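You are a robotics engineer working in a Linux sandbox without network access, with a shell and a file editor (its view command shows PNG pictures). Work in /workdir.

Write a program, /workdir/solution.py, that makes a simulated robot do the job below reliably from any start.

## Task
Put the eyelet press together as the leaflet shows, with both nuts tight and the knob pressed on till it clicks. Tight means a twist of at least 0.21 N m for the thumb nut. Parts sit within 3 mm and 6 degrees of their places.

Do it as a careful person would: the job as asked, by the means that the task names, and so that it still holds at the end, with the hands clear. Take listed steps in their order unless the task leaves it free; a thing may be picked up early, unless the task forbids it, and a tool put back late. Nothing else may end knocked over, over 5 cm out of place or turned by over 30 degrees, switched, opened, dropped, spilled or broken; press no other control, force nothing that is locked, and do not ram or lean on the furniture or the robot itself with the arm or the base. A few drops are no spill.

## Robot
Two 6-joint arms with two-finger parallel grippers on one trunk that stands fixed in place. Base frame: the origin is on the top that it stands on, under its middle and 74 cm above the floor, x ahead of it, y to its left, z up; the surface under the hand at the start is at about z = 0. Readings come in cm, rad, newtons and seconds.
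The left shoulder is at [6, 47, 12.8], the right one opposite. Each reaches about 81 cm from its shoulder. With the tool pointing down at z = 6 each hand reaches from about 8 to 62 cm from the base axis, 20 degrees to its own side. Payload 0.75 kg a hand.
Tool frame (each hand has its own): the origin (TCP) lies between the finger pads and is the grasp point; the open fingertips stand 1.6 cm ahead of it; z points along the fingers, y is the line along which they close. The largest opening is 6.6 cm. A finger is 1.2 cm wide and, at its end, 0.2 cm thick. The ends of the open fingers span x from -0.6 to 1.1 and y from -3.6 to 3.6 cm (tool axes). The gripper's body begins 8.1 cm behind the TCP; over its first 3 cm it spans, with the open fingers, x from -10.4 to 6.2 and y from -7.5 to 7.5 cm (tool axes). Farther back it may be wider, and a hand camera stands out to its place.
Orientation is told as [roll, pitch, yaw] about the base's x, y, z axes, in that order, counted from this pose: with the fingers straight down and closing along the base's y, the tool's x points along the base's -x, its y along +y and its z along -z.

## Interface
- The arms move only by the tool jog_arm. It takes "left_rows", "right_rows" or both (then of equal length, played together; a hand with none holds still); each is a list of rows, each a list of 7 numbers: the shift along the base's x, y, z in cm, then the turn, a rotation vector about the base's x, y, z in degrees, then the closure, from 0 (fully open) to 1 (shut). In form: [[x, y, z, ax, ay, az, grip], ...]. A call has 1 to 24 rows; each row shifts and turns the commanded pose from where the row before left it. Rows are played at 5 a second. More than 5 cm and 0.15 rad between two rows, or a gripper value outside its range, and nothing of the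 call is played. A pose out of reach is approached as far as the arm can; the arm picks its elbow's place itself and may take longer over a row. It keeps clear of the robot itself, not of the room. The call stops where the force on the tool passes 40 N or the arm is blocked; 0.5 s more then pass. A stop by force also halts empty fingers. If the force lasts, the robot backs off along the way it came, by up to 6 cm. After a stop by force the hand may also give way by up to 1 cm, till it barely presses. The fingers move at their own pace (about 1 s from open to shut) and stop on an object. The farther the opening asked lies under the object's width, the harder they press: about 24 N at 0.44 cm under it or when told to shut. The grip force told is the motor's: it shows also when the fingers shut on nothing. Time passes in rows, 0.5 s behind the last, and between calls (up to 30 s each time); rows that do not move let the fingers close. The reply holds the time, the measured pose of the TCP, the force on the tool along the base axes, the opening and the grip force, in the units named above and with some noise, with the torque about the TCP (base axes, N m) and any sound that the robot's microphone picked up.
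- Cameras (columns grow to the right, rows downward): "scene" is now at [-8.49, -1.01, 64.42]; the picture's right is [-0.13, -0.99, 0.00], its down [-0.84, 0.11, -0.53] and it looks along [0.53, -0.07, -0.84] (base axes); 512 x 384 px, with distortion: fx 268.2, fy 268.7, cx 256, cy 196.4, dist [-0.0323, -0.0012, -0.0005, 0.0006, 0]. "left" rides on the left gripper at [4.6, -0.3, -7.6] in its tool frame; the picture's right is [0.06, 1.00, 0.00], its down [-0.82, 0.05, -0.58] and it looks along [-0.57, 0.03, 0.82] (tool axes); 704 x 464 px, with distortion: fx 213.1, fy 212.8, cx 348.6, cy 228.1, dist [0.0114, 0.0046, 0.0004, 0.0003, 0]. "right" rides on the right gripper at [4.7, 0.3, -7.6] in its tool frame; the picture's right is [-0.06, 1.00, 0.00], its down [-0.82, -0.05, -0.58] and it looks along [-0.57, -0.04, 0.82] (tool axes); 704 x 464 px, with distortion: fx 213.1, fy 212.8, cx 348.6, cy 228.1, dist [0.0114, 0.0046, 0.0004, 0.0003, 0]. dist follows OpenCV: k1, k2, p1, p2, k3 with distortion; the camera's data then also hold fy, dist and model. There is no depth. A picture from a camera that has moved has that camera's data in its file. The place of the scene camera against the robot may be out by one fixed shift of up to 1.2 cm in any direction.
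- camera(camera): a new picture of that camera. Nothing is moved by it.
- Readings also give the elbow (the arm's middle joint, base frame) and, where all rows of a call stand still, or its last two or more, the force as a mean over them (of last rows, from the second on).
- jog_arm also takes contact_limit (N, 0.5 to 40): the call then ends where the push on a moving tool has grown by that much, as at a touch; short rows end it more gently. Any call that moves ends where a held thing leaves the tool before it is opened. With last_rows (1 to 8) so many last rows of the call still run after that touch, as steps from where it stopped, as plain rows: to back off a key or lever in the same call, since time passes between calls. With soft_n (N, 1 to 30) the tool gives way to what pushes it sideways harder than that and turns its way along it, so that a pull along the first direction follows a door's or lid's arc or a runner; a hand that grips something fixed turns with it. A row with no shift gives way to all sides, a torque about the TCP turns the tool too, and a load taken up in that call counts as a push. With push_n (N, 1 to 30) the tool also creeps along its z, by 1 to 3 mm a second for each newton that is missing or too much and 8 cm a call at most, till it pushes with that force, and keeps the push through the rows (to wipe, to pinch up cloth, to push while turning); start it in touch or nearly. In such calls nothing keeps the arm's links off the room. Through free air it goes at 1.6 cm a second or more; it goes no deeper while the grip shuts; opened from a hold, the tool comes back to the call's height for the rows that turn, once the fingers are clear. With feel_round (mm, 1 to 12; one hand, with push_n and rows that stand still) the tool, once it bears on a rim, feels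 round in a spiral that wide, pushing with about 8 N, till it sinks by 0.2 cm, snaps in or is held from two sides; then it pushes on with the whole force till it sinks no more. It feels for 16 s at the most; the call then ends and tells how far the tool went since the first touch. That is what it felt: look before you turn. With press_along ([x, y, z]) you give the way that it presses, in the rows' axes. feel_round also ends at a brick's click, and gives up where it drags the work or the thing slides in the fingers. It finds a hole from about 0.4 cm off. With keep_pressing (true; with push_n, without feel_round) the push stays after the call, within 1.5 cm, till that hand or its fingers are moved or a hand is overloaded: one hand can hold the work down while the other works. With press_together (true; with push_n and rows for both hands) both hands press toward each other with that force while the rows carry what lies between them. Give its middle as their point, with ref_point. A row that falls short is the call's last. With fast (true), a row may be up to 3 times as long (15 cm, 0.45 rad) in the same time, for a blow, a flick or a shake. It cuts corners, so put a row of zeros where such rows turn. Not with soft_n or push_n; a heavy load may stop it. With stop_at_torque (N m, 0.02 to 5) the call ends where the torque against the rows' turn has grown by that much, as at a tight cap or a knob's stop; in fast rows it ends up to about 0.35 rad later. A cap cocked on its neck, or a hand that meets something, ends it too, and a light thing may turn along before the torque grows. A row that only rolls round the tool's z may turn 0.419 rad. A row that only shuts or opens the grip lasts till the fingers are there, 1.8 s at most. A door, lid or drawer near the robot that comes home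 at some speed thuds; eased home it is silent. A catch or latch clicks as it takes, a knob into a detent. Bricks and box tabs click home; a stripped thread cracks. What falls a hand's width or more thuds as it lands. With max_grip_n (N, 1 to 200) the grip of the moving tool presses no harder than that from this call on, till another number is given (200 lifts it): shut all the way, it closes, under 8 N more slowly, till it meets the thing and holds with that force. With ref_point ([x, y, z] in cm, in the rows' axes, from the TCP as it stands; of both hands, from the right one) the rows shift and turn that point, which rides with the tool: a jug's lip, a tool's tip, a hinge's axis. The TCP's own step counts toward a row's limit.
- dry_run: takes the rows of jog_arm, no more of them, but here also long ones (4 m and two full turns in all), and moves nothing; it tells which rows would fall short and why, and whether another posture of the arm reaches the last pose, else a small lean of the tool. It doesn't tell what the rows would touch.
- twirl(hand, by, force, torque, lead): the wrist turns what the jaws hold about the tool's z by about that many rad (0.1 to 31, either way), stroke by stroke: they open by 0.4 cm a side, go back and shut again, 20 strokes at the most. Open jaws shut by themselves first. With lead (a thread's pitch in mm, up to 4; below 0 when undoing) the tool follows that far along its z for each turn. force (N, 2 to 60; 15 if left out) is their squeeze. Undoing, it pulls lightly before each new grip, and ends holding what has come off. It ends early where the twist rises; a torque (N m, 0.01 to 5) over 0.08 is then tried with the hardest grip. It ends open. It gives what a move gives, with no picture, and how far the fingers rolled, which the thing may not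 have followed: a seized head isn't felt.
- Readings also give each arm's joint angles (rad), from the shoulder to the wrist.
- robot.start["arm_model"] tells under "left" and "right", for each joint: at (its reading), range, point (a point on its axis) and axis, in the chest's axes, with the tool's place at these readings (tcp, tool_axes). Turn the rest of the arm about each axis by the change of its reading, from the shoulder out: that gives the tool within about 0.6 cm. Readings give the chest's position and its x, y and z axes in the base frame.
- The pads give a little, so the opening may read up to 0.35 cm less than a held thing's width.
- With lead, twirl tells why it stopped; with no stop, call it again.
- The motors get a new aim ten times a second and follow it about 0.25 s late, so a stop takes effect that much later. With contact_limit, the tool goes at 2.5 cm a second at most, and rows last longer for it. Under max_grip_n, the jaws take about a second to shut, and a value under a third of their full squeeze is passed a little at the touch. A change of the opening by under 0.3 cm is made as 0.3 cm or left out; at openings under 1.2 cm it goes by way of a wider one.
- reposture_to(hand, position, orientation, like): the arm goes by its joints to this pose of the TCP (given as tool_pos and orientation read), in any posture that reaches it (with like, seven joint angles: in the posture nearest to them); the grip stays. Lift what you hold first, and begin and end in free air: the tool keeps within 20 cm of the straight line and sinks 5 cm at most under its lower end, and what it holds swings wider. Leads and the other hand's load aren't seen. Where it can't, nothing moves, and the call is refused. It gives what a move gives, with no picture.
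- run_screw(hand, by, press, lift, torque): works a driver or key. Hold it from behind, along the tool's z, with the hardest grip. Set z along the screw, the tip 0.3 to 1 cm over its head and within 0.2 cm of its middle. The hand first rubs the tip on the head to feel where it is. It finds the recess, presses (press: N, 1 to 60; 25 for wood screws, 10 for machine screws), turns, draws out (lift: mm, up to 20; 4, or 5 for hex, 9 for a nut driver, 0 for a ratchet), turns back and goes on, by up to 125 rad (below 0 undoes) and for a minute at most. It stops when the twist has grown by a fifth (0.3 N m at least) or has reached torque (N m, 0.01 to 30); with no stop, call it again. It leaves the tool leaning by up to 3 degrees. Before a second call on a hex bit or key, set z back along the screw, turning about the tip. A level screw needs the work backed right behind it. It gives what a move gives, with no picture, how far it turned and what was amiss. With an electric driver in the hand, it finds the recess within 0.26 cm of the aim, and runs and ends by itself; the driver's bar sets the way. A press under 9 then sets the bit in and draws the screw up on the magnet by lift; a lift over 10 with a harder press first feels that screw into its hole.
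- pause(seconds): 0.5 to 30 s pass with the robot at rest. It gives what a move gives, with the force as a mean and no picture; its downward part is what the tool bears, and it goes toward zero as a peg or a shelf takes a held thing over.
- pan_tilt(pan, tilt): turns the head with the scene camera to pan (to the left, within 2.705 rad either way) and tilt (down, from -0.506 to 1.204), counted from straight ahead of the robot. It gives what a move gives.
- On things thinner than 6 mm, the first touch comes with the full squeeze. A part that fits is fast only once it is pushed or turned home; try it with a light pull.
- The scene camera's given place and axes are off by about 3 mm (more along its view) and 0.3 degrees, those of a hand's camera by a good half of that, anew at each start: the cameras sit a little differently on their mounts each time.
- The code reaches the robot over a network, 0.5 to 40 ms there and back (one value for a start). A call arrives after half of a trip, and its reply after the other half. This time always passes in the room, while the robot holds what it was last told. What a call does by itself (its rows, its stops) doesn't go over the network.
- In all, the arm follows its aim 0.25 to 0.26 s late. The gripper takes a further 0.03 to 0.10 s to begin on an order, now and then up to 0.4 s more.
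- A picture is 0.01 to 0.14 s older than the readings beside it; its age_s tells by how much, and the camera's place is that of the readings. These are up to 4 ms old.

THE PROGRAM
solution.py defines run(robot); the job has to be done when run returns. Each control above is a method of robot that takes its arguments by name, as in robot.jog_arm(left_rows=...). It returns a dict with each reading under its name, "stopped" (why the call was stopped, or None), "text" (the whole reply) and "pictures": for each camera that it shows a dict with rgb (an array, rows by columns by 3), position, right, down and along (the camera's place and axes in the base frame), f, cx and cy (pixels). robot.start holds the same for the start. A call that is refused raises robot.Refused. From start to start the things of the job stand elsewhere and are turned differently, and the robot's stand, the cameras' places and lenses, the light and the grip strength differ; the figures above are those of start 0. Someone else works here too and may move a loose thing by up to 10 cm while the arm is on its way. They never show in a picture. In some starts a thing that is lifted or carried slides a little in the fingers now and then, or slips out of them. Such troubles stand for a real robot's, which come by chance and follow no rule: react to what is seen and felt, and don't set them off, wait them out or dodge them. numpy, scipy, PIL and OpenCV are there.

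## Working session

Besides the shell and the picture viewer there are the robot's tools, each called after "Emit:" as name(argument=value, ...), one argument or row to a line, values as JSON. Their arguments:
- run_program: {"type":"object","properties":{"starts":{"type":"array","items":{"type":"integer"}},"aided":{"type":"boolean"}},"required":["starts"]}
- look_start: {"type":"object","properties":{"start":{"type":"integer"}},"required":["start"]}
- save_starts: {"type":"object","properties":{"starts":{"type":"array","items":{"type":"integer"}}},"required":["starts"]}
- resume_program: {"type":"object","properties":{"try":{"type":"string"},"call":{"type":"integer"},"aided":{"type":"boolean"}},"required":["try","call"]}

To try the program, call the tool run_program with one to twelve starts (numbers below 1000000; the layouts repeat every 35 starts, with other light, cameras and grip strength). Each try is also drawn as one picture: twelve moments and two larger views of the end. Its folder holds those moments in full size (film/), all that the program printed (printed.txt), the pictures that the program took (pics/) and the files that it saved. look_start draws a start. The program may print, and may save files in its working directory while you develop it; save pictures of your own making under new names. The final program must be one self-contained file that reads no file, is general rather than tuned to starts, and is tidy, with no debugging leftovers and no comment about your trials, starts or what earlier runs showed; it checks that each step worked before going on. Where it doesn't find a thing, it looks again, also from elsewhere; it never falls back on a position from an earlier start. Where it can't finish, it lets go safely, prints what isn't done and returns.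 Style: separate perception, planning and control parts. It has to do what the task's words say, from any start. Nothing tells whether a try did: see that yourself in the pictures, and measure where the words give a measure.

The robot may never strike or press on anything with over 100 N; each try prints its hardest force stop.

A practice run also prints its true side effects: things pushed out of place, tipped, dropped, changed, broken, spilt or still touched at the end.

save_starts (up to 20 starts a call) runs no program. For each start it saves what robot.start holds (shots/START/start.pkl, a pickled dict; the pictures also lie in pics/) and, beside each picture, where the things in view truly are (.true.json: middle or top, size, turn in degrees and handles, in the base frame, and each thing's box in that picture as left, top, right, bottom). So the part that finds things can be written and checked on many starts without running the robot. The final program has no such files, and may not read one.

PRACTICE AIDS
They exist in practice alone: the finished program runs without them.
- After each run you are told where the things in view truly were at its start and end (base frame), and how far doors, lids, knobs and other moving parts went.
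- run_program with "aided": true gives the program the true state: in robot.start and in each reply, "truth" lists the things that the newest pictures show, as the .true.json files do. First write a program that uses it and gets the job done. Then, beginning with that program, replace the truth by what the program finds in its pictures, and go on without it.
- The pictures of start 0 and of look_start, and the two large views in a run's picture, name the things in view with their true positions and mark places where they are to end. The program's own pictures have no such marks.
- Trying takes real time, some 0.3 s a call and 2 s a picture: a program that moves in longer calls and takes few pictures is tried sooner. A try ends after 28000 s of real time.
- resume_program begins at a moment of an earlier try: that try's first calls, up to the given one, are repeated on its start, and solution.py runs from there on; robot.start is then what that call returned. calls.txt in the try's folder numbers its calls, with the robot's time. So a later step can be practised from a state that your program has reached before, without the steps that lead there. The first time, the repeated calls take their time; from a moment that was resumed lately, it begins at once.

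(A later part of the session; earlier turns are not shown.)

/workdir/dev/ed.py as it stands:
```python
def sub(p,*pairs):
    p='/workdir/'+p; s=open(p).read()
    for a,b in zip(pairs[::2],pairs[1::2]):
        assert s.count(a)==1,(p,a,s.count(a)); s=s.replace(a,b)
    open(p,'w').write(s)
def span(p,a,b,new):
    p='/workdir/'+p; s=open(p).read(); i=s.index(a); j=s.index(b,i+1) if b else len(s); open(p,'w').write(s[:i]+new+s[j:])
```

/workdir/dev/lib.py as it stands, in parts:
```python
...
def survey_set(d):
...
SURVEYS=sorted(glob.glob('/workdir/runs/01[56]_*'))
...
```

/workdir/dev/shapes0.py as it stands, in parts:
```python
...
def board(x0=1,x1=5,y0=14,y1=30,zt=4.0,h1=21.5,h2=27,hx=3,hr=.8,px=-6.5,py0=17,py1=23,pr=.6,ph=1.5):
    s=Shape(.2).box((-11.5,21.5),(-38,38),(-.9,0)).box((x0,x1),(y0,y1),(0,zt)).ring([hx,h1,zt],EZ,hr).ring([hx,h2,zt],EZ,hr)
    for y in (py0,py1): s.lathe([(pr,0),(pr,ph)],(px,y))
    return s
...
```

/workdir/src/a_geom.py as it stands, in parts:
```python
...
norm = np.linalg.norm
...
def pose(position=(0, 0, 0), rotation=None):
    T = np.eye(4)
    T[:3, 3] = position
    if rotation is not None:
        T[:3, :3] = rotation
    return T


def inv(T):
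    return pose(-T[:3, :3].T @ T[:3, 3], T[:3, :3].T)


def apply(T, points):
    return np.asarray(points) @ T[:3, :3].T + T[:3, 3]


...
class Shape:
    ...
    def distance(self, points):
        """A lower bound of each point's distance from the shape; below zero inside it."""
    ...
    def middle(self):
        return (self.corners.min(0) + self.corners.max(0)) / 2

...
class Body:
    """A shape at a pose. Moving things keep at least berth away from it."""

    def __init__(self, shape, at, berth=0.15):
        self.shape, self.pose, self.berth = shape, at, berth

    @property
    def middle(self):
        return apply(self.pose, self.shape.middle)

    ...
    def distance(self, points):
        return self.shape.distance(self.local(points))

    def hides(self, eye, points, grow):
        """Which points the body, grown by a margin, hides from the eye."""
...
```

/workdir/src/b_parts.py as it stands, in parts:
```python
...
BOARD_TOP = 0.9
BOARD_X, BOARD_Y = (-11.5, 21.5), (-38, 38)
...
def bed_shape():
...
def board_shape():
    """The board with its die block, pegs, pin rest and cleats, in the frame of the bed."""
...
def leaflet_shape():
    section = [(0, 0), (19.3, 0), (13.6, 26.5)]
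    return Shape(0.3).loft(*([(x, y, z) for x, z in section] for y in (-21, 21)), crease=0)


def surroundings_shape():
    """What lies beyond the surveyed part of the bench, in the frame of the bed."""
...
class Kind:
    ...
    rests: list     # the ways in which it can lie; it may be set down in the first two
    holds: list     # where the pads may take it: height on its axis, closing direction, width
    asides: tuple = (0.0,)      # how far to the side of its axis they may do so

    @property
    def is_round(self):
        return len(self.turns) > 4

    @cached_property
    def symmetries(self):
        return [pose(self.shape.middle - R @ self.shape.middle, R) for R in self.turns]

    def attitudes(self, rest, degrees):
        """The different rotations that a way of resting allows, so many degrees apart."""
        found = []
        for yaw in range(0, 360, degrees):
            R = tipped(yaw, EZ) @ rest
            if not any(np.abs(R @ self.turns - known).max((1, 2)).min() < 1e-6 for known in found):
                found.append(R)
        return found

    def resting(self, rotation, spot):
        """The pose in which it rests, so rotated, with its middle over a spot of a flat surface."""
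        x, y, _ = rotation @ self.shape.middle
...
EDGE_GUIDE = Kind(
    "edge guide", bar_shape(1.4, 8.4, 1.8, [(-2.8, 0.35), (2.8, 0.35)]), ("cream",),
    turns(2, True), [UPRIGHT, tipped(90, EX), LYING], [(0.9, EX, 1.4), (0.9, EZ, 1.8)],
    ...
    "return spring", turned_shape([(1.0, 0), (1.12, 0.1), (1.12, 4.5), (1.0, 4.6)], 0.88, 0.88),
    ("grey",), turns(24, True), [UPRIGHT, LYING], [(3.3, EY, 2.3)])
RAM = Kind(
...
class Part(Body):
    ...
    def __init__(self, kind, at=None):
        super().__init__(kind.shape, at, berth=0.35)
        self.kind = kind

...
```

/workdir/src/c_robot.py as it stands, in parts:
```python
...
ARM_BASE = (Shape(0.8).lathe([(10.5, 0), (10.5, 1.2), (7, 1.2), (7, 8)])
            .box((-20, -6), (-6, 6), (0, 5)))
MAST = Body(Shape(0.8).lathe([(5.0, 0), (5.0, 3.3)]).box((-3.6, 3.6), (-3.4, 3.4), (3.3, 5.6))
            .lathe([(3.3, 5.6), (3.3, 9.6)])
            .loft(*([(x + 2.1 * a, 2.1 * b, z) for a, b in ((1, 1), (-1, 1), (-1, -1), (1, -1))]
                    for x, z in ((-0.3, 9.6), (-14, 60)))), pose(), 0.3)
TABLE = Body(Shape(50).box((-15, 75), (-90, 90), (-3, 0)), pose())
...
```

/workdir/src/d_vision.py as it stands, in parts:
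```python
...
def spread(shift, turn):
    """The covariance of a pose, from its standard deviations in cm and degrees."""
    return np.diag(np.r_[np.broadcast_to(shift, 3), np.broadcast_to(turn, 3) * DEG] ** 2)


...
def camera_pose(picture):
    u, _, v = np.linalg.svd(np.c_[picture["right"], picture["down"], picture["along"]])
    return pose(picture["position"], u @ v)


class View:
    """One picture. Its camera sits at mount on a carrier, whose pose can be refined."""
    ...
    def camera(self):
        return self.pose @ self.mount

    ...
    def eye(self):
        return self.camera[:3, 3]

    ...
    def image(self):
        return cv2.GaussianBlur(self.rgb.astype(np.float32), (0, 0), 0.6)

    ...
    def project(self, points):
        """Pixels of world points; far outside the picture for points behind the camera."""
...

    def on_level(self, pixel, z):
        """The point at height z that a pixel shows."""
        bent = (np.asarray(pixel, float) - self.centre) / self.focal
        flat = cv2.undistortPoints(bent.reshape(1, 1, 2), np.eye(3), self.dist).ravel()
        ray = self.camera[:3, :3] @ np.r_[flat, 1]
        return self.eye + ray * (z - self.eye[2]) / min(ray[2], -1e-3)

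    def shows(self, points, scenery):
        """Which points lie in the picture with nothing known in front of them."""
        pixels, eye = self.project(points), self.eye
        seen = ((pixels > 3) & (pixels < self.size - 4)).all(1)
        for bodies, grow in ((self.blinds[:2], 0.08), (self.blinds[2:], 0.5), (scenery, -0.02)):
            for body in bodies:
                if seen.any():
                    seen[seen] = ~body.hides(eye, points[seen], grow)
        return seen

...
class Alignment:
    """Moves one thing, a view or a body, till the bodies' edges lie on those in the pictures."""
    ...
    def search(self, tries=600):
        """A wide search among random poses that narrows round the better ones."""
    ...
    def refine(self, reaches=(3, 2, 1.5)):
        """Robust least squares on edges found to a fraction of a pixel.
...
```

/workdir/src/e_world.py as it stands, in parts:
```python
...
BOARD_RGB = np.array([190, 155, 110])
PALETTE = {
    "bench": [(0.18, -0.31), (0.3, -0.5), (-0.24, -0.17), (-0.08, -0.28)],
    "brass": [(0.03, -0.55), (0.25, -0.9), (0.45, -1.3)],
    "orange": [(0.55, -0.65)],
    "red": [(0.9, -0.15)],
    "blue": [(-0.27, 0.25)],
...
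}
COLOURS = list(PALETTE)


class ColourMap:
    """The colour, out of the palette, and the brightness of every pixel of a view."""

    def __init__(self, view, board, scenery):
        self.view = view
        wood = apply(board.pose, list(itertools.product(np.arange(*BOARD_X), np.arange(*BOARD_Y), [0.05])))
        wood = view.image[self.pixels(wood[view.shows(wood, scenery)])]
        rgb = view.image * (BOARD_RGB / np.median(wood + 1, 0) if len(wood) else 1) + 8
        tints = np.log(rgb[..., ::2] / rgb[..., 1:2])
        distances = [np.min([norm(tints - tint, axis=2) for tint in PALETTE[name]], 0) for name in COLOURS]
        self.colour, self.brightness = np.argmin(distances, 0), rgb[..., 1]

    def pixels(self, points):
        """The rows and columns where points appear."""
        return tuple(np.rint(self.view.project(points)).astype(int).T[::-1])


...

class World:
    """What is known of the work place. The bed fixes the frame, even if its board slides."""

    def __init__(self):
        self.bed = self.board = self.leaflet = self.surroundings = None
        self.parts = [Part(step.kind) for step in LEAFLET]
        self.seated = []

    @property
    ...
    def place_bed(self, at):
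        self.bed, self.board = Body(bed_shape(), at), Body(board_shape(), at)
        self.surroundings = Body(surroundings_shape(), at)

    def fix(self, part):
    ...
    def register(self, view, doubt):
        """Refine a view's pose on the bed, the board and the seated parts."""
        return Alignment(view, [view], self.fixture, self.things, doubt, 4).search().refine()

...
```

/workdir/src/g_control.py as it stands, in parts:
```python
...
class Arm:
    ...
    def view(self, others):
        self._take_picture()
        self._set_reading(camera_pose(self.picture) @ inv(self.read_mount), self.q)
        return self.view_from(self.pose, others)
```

View /workdir/view/a.png

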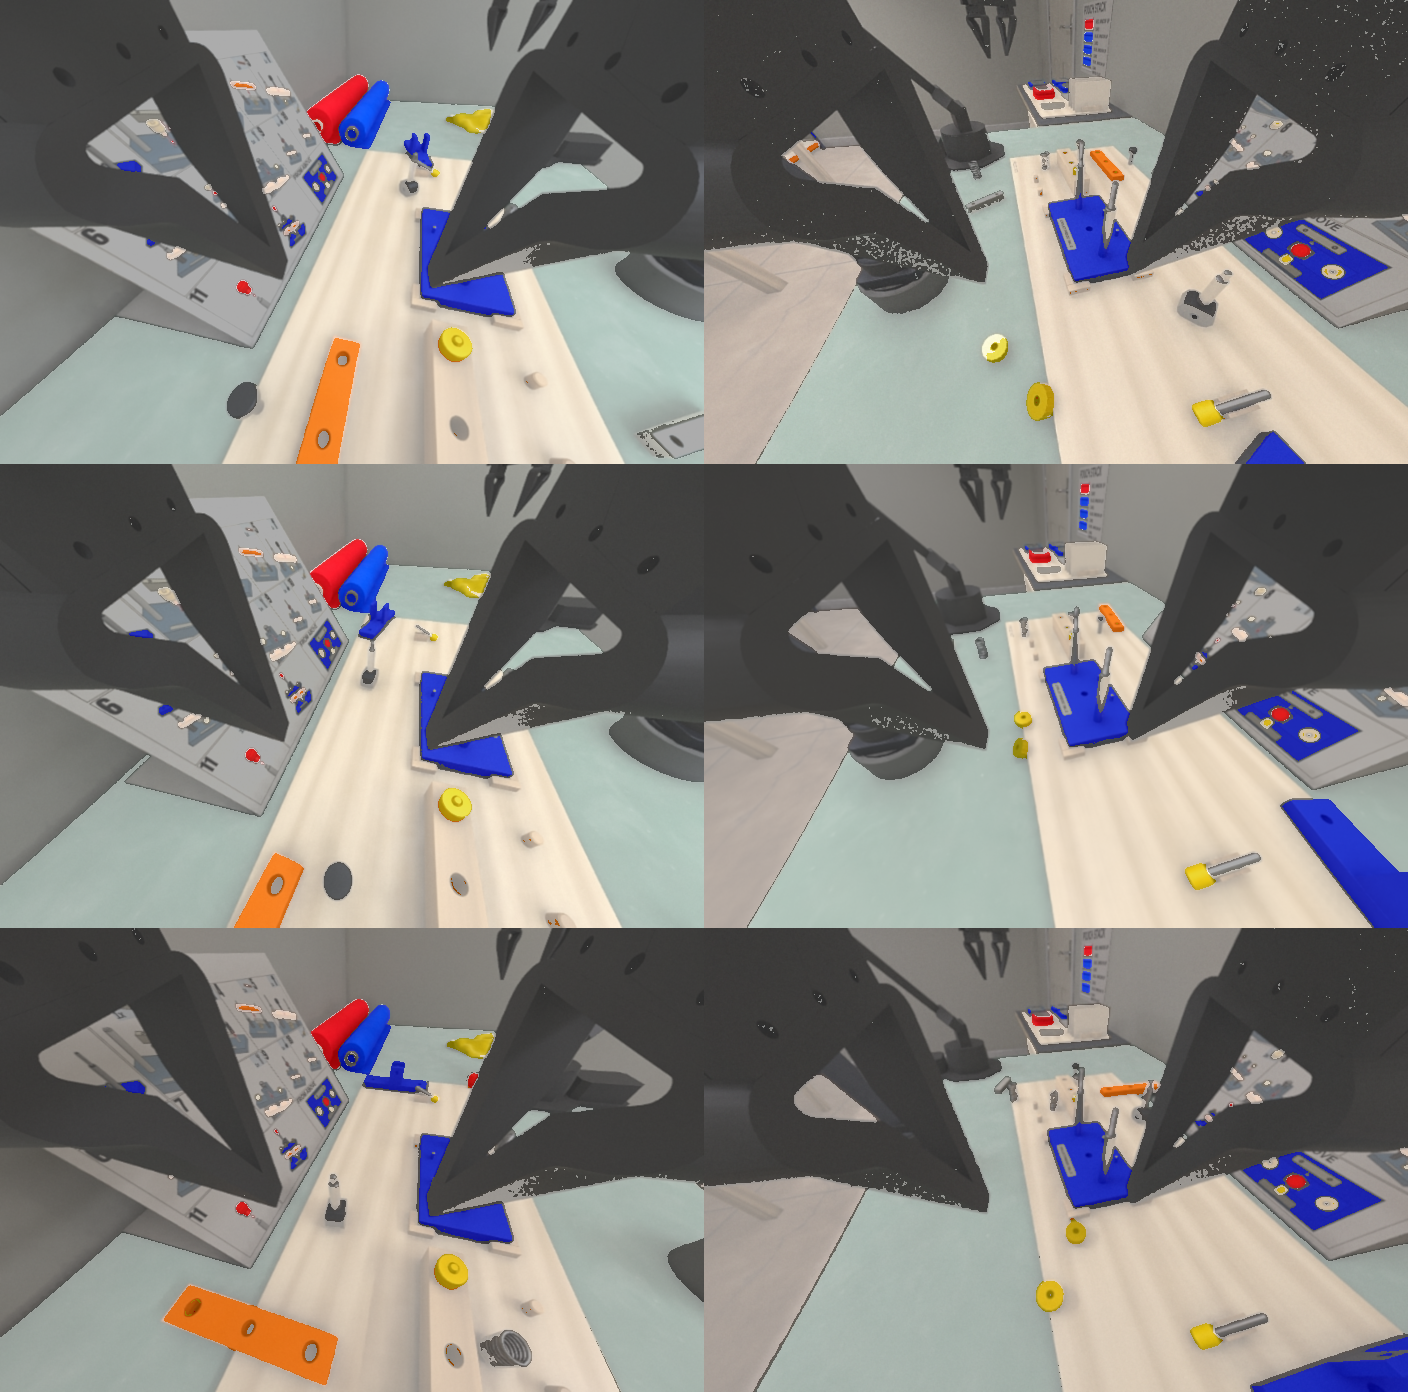

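```bash
cd /workdir && python3 - <<'E'
exec(open('dev/ed.py').read())
span('src/d_vision.py','    def on_level(','    def shows(','''    def on_level(self, pixels, z):
        """The points at height z that pixels show; far away for those above the horizon."""
        bent = (np.reshape(pixels, (-1, 1, 2)) - self.centre) / self.focal
        flat = cv2.undistortPoints(bent, np.eye(3), self.dist)[:, 0]
        rays = np.c_[flat, np.ones(len(flat))] @ self.camera[:3, :3].T
        return self.eye + rays * (z - self.eye[2]) / np.minimum(rays[:, 2:], -1e-2)

''')
sub('src/a_geom.py','''    def __init__(self, shape, at, berth=0.15):
        self.shape, self.pose, self.berth = shape, at, berth
''','''    def __init__(self, shape, at, berth=0.15, colours=("grey",)):
        self.shape, self.pose, self.berth, self.colours = shape, at, berth, colours
''')
sub('src/b_parts.py','super().__init__(kind.shape, at, berth=0.35)','super().__init__(kind.shape, at, 0.35, kind.colours)','("cream",)','("grey",)')
span('src/e_world.py','class ColourMap','class World:','''BENCH_X, BENCH_Y = (-37, 35), (-58, 58)     # where parts are looked for, in the frame of the bed


class ColourMap:
    """The colour of every pixel of a view, out of the palette; -1 where known things explain it."""

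    def __init__(self, view, board, scenery):
        self.view = view
        wood = list(itertools.product(np.arange(*BOARD_X), np.arange(*BOARD_Y), [0.05]))
        wood = apply(board.pose, wood)
        wood = view.image[self.pixels(wood[view.shows(wood, scenery)])]
        rgb = view.image * (BOARD_RGB / np.median(wood + 1, 0) if len(wood) else 1) + 8
        tints = np.log(rgb[..., ::2] / rgb[..., 1:2])
        distances = [np.min([norm(tints - tint, axis=2) for tint in PALETTE[name]], 0)
                     for name in COLOURS]
        self.colour, self.brightness = np.argmin(distances, 0).astype(np.int8), rgb[..., 1]

        coarse = np.stack(np.meshgrid(*(np.arange(1.5, n, 4) for n in view.size)), axis=-1)
        ground = view.on_level(coarse, 0)
        explained = np.zeros((len(ground), len(COLOURS)), bool)
        explained[(TABLE.distance(ground) > 0.1) | ~view.shows(ground, [])] = True
        for body in scenery:
            covered = body.hides(view.eye, ground, 0.3 + body.berth)
            explained |= np.outer(covered, np.isin(COLOURS, body.colours))
        rows, columns = np.indices(self.colour.shape) // 4
        self.colour[explained[rows * coarse.shape[1] + columns, self.colour]] = -1

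    def pixels(self, points):
        """The rows and columns where points appear."""
        return tuple(np.rint(self.view.project(points)).astype(int).T[::-1])


class Space:
    """Cells of the space above the bench, joined to blobs where all views show one colour."""

    PITCH = 0.5

    def __init__(self, maps, bed, scenery):
        ticks = [np.arange(*span, self.PITCH) for span in (BENCH_X, BENCH_Y, (-0.6, 6))]
        self.frame = bed.pose @ pose([each[0] for each in ticks])
        size = [len(each) for each in ticks]
        cells = np.indices(size).reshape(3, -1).T
        points = apply(self.frame, self.PITCH * cells)
        votes = np.zeros((len(points), len(COLOURS) + 1), np.int8)
        for each in maps:
            seen = np.flatnonzero(votes[:, 0] < 4)
            seen = seen[each.view.shows(points[seen], scenery)]
            votes[seen, each.colour[each.pixels(points[seen])]] += 1
        votes = votes[:, :-1]
        colour = votes.argmax(1) * (votes.max(1) >= np.maximum(0.66 * votes.sum(1), 2))
        for body in scenery:
            filled = np.flatnonzero(colour)
            colour[filled[body.distance(points[filled]) < 0.25]] = 0
        self.blobs = []
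        for index, name in enumerate(COLOURS[1:], 1):
            own = cells[colour == index]
            count, labels = cv2.connectedComponents(np.uint8((colour == index).reshape(size).any(2)))
            blobs = (own[labels[own[:, 0], own[:, 1]] == label] for label in range(1, count))
            self.blobs += [(name, blob) for blob in blobs if len(blob) >= 5]

    def placements(self, kind, blob):
        """Poses in which a part takes in much of a blob: the best for each rest, and the next best."""
        strides = np.array([512 * 64, 64, 1])
        found = []
        for rank, rest in enumerate(kind.rests):
            for R in kind.attitudes(rest, 15):
                offsets = np.rint(kind.filling @ R.T / self.PITCH).astype(int)
                places, counts = np.unique((blob @ strides)[:, None] - (offsets - 20) @ strides,
                                           return_counts=True)
                best = places[counts >= 0.93 * counts.max(), None] // strides % [512, 512, 64] - 20
                cell = best[norm(best - best.mean(0), axis=1).argmin()]
                at = self.frame @ pose(self.PITCH * cell - R @ kind.shape.middle, R)
                found.append((counts.max() / len(offsets), rank, at))
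        found.sort(key=lambda each: -each[0])
        ranks = [rank for _, rank, _ in found]
        return [(share, at) for i, (share, rank, at) in enumerate(found) if i < 3 or ranks.index(rank) == i]


''')
sub('src/b_parts.py','''    def attitudes(''','''    @cached_property
    def filling(self):
        """Points that fill it evenly, counted from its middle."""
        ticks = np.arange(-8.25, 8.3, 0.5)
        points = np.array(list(itertools.product(ticks, repeat=3)))
        return points[self.shape.distance(points + self.shape.middle) < 0.1]

    def attitudes(''')
sub('src/e_world.py','''        self.bed, self.board = Body(bed_shape(), at), Body(board_shape(), at)
        self.surroundings = Body(surroundings_shape(), at)
''','''        self.bed = Body(bed_shape(), at, colours=("blue",))
        self.board = Body(board_shape(), at, colours=())
        self.leaflet = Body(leaflet_shape(), at @ pose([23.7, 0, -BOARD_TOP]), 0.8, COLOURS[1:])
        self.surroundings = Body(surroundings_shape(), at, 0.5, COLOURS[1:])
''','COLOURS = list(PALETTE)\n\n\n','COLOURS = list(PALETTE)\n')
E
cat > dev/t33.py <<'E'
exec(open('/workdir/dev/lib.py').read())
for d in SURVEYS[int(sys.argv[1])::2]:
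    s,B,sc,views,truth=survey_set(d); w=World(); w.place_bed(B); t=time.time()
    v=View(sc,camera_pose(sc),pose(),[]); f=w.register(v,spread(.7,.3)); views.append(v)
    fl=Alignment(w.leaflet,views[-1:],[w.leaflet],[],spread((1,4,.05),(.1,.1,2))).search().refine()
    scn=w.things+[w.surroundings,MAST]+[Body(ARM_BASE,pose([6,y,0])) for y in (47,-47)]
    maps=[ColourMap(v,w.board,scn) for v in views]; S=Space(maps,w.bed,scn); out=[]; used=set(); P=[apply(S.frame,b*.5) for _,b in S.blobs]
    for k,c,ti,y in truth:
        near=[i for i,p in enumerate(P) if norm((p-c)[:,:2],axis=1).min()<2 and S.blobs[i][0] in k.colours]; used|=set(near); out.append(k.name.split()[-1][:3]+':'+'+'.join('%d(%.1f)'%(len(P[i]),norm((P[i].mean(0)-c)[:2])) for i in near))
    print(s,'%.0fs %.2f %.2f'%(time.time()-t,f.agreement,fl.agreement),(inv(B)@w.leaflet.pose)[:2,3],' '.join(out),'|',' '.join('%s%d@%d,%d'%(S.blobs[i][0][:2],len(p),*p.mean(0)[:2]) for i,p in enumerate(P) if i not in used))
E
export OMP_NUM_THREADS=1; (python3 dev/t33.py 0 & python3 dev/t33.py 1; wait) | cut -c1-400
```

```text
1 14s 0.81 0.74 [24.1   0.49] die:84(0.1) gui:518(0.5) spr:209(0.0) spr:197(0.2) bar:1349(0.3) die:36(0.0) hea:2748(0.6) plu:58(0.2) lev:95(0.1) pin:52(2.3)+27(0.8) nut:118(0.1) nut:76(0.1) kno:286(0.3) | bl23@36,-49 bl9@33,-33 bl136@42,-51 bl12@45,-51 gr46@-4,49 gr11@-4,-20 gr11@-3,-23 gr5@3,4 gr588@24,-7 gr26@29,-17 gr407@31,-7 gr11@26,-10 gr6@28,-16 gr17@32,-41 gr32@41,-40
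13 13s 0.79 0.74 [24.08  0.04] die:67(0.2) gui:378(0.0) spr:429(2.3) spr:429(2.3) bar:1087(0.5) die:38(0.2) hea:4619(1.4) plu:32(0.4) lev:1416(12.1) pin:32(2.2)+13(0.9) nut:61(0.2) nut:80(0.2) kno:310(1.0) | gr5@-7,25 gr5@-2,-23 gr8@-2,-20 gr8@3,-4 gr5@5,-1 gr38@16,40 gr62@40,-41 gr12@47,-39
2 13s 0.83 0.74 [23.79  1.3 ] die:77(0.1) gui:357(0.8) spr:96(0.1) spr:177(0.2) bar:780(1.3) die:45(0.1) hea:2382(0.4) plu:16(0.1) lev:121(0.2) pin:55(2.2)+9(1.0) nut:78(0.1) nut:88(0.1) kno:174(0.2) | br23@24,-6 or24@39,29 or5@42,40 bl42@44,-42 gr76@-4,-53 gr8@-5,-11 gr20@-4,17 gr96@-4,56 gr595@23,1 gr400@30,2 gr23@28,-8 gr13@26,-5 gr10@37,-21 gr7@39,-28 gr15@42,-22
26 14s 0.83 0.75 [24.21 -0.05] die:89(0.1) gui:356(0.5) spr:218(0.3) spr:194(0.3) bar:728(0.6) die:45(0.1) hea:3019(1.9) plu:15(0.1) lev:59(0.1) pin:46(2.2)+18(1.4) nut:104(0.2) nut:83(0.1) kno:217(0.1) | gr1011@16,1 gr25@19,-8 gr6@28,-31
33 13s 0.77 0.74 [23.49  2.05] die:82(0.1) gui:225(0.5) spr:192(0.1) spr:238(0.3) bar:1502(1.2) die:21(0.1) hea:3050(1.0) plu:37(0.2) lev:99(0.1) pin:26(2.2)+18(1.0) nut:98(0.2) nut:87(0.2) kno:262(0.3) | bl153@50,-16 bl14@48,-41 bl5@49,-45 gr19@-5,-13 gr17@-4,-15 gr12@-3,57 gr8@6,-28 gr1004@26,0 gr25@29,-8 gr12@40,-29 gr19@45,-27
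4 14s 0.81 0.70 [24.55  0.23] die:89(0.1) gui:376(0.4) spr:106(0.2) spr:241(0.1) bar:844(0.5) die:26(0.1) hea:3105(1.1) plu:107(0.8) lev:186(0.7) pin:38(2.2)+21(1.1) nut:102(0.2) nut:90(0.0) kno:266(0.2) | or9@33,24 gr7@-12,-22 gr5@-11,-16 gr121@-7,53 gr587@18,-2 gr9@19,-10 gr27@23,-12 gr43@21,4 gr10@21,-5 gr326@26,-3 gr32@37,-29 gr21@47,17
9 14s 0.81 0.75 [24.75 -1.44] die:82(0.1) gui:295(0.1) spr:101(0.2) spr:227(0.2) bar:1195(0.8) die:39(0.1) hea:2696(1.7) plu:33(0.3) lev:111(0.6) pin:40(2.2)+27(0.7) nut:94(0.1) nut:60(0.4) kno:332(1.1) | bl13@34,-24 gr87@-4,-54 gr6@-2,-10 gr37@3,-4 gr53@12,38 gr1021@27,0 gr27@29,-8 gr5@27,2 gr5@32,-31 gr7@32,-29 gr36@37,-30
12 13s 0.81 0.76 [24.19  0.09] die:75(0.1) gui:176(0.2) spr:175(0.2) spr:182(0.2) bar:1213(0.8) die:24(0.0) hea:3514(0.6) plu:15(0.1) lev:94(0.2) pin:23(2.2)+6(0.8) nut:61(0.1) nut:105(0.2) kno:198(0.1) | bl42@51,-14 bl10@51,-18 gr8@-4,-11 gr8@-3,-55 gr7@-4,-24 gr8@16,43 gr1145@27,1 gr26@29,-8 gr5@27,11 gr5@28,1 gr41@43,-31 gr13@48,-24
18 13s 0.79 0.73 [23.59 -0.98] die:76(0.1) gui:425(0.4) spr:161(0.2) spr:209(0.1) bar:1155(1.1) die:24(0.1) hea:3066(0.7) plu:21(0.1) lev:95(0.3) pin:34(2.2)+21(1.0) nut:108(0.2) nut:88(0.2) kno:356(1.5) | re20@21,-41 bl30@47,-41 gr6@-6,-18 gr8@-2,-13 gr11@-2,-10 gr18@4,-3 gr30@16,-47 gr1043@27,1 gr23@30,-8 gr18@28,-6 gr46@44,-28
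24 13s 0.84 0.75 [24.18  1.94] die:74(0.2) gui:181(0.5) spr:218(0.5) spr:278(0.3) bar:1314(1.0) die:38(0.3) hea:2940(0.9) plu:29(0.2) lev:48(0.3) pin:49(2.2)+19(1.0) nut:75(0.1) nut:92(0.0) kno:251(0.1) | bl54@33,-23 gr8@-6,-18 gr13@-4,-14 gr14@-4,-11 gr27@-3,-54 gr63@-3,57 gr899@26,1 gr69@28,8 gr25@29,-7 gr6@29,12 gr5@34,-30 gr5@43,-26 gr12@46,-28
31 14s 0.85 0.79 [25.43  1.78] die:86(0.0) gui:353(0.1) spr:188(0.2) spr:240(0.2) bar:1018(0.5) die:16(0.1) hea:2923(1.8) plu:32(0.1) lev:22(0.2) pin:29(2.2)+39(1.6) nut:72(0.2) nut:70(0.1) kno:205(0.2) | or7@27,27 or6@38,30 gr162@-5,0 gr12@-2,5 gr10@-2,38 gr1128@15,1 gr24@18,-7 gr33@23,-30 gr5@24,-26 gr22@27,-28 gr502@40,2
34 14s 0.77 0.72 [24.02 -2.01] die:70(0.2) gui:496(0.1) spr:130(0.2) spr:258(0.3) bar:1046(0.4) die:40(0.2) hea:2429(0.7) plu:25(0.3) lev:87(0.4) pin:32(2.2)+33(1.2) nut:86(0.0) nut:78(0.1) kno:406(1.5) | or115@52,8 gr22@-3,-21 gr22@-2,-27 gr5@-2,-23 gr43@5,-1 gr6@5,2 gr104@16,-45 gr5@16,18 gr22@16,43 gr1027@27,-8 gr23@30,-18 gr16@34,-39 gr9@36,-37 gr19@46,-37
7 12s 0.82 0.77 [24.08  0.01] die:88(0.0) gui:388(0.9) spr:218(0.1) spr:243(0.1) bar:1691(0.7) die:23(0.0) hea:2750(1.5) plu:40(0.3) lev:97(0.4) pin:44(2.2)+20(0.9) nut:115(0.0) nut:94(0.1) kno:245(0.2) | bl85@46,-45 gr10@-8,-23 gr26@-4,-18 gr128@-4,53 gr43@-4,-58 gr9@-4,-15 gr17@1,-32 gr8@2,36 gr572@23,-2 gr29@28,-12 gr354@31,-3 gr11@25,-5 gr8@26,2 gr31@27,5 gr5@38,-33 gr13@43,-32 gr8@48,-32
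```

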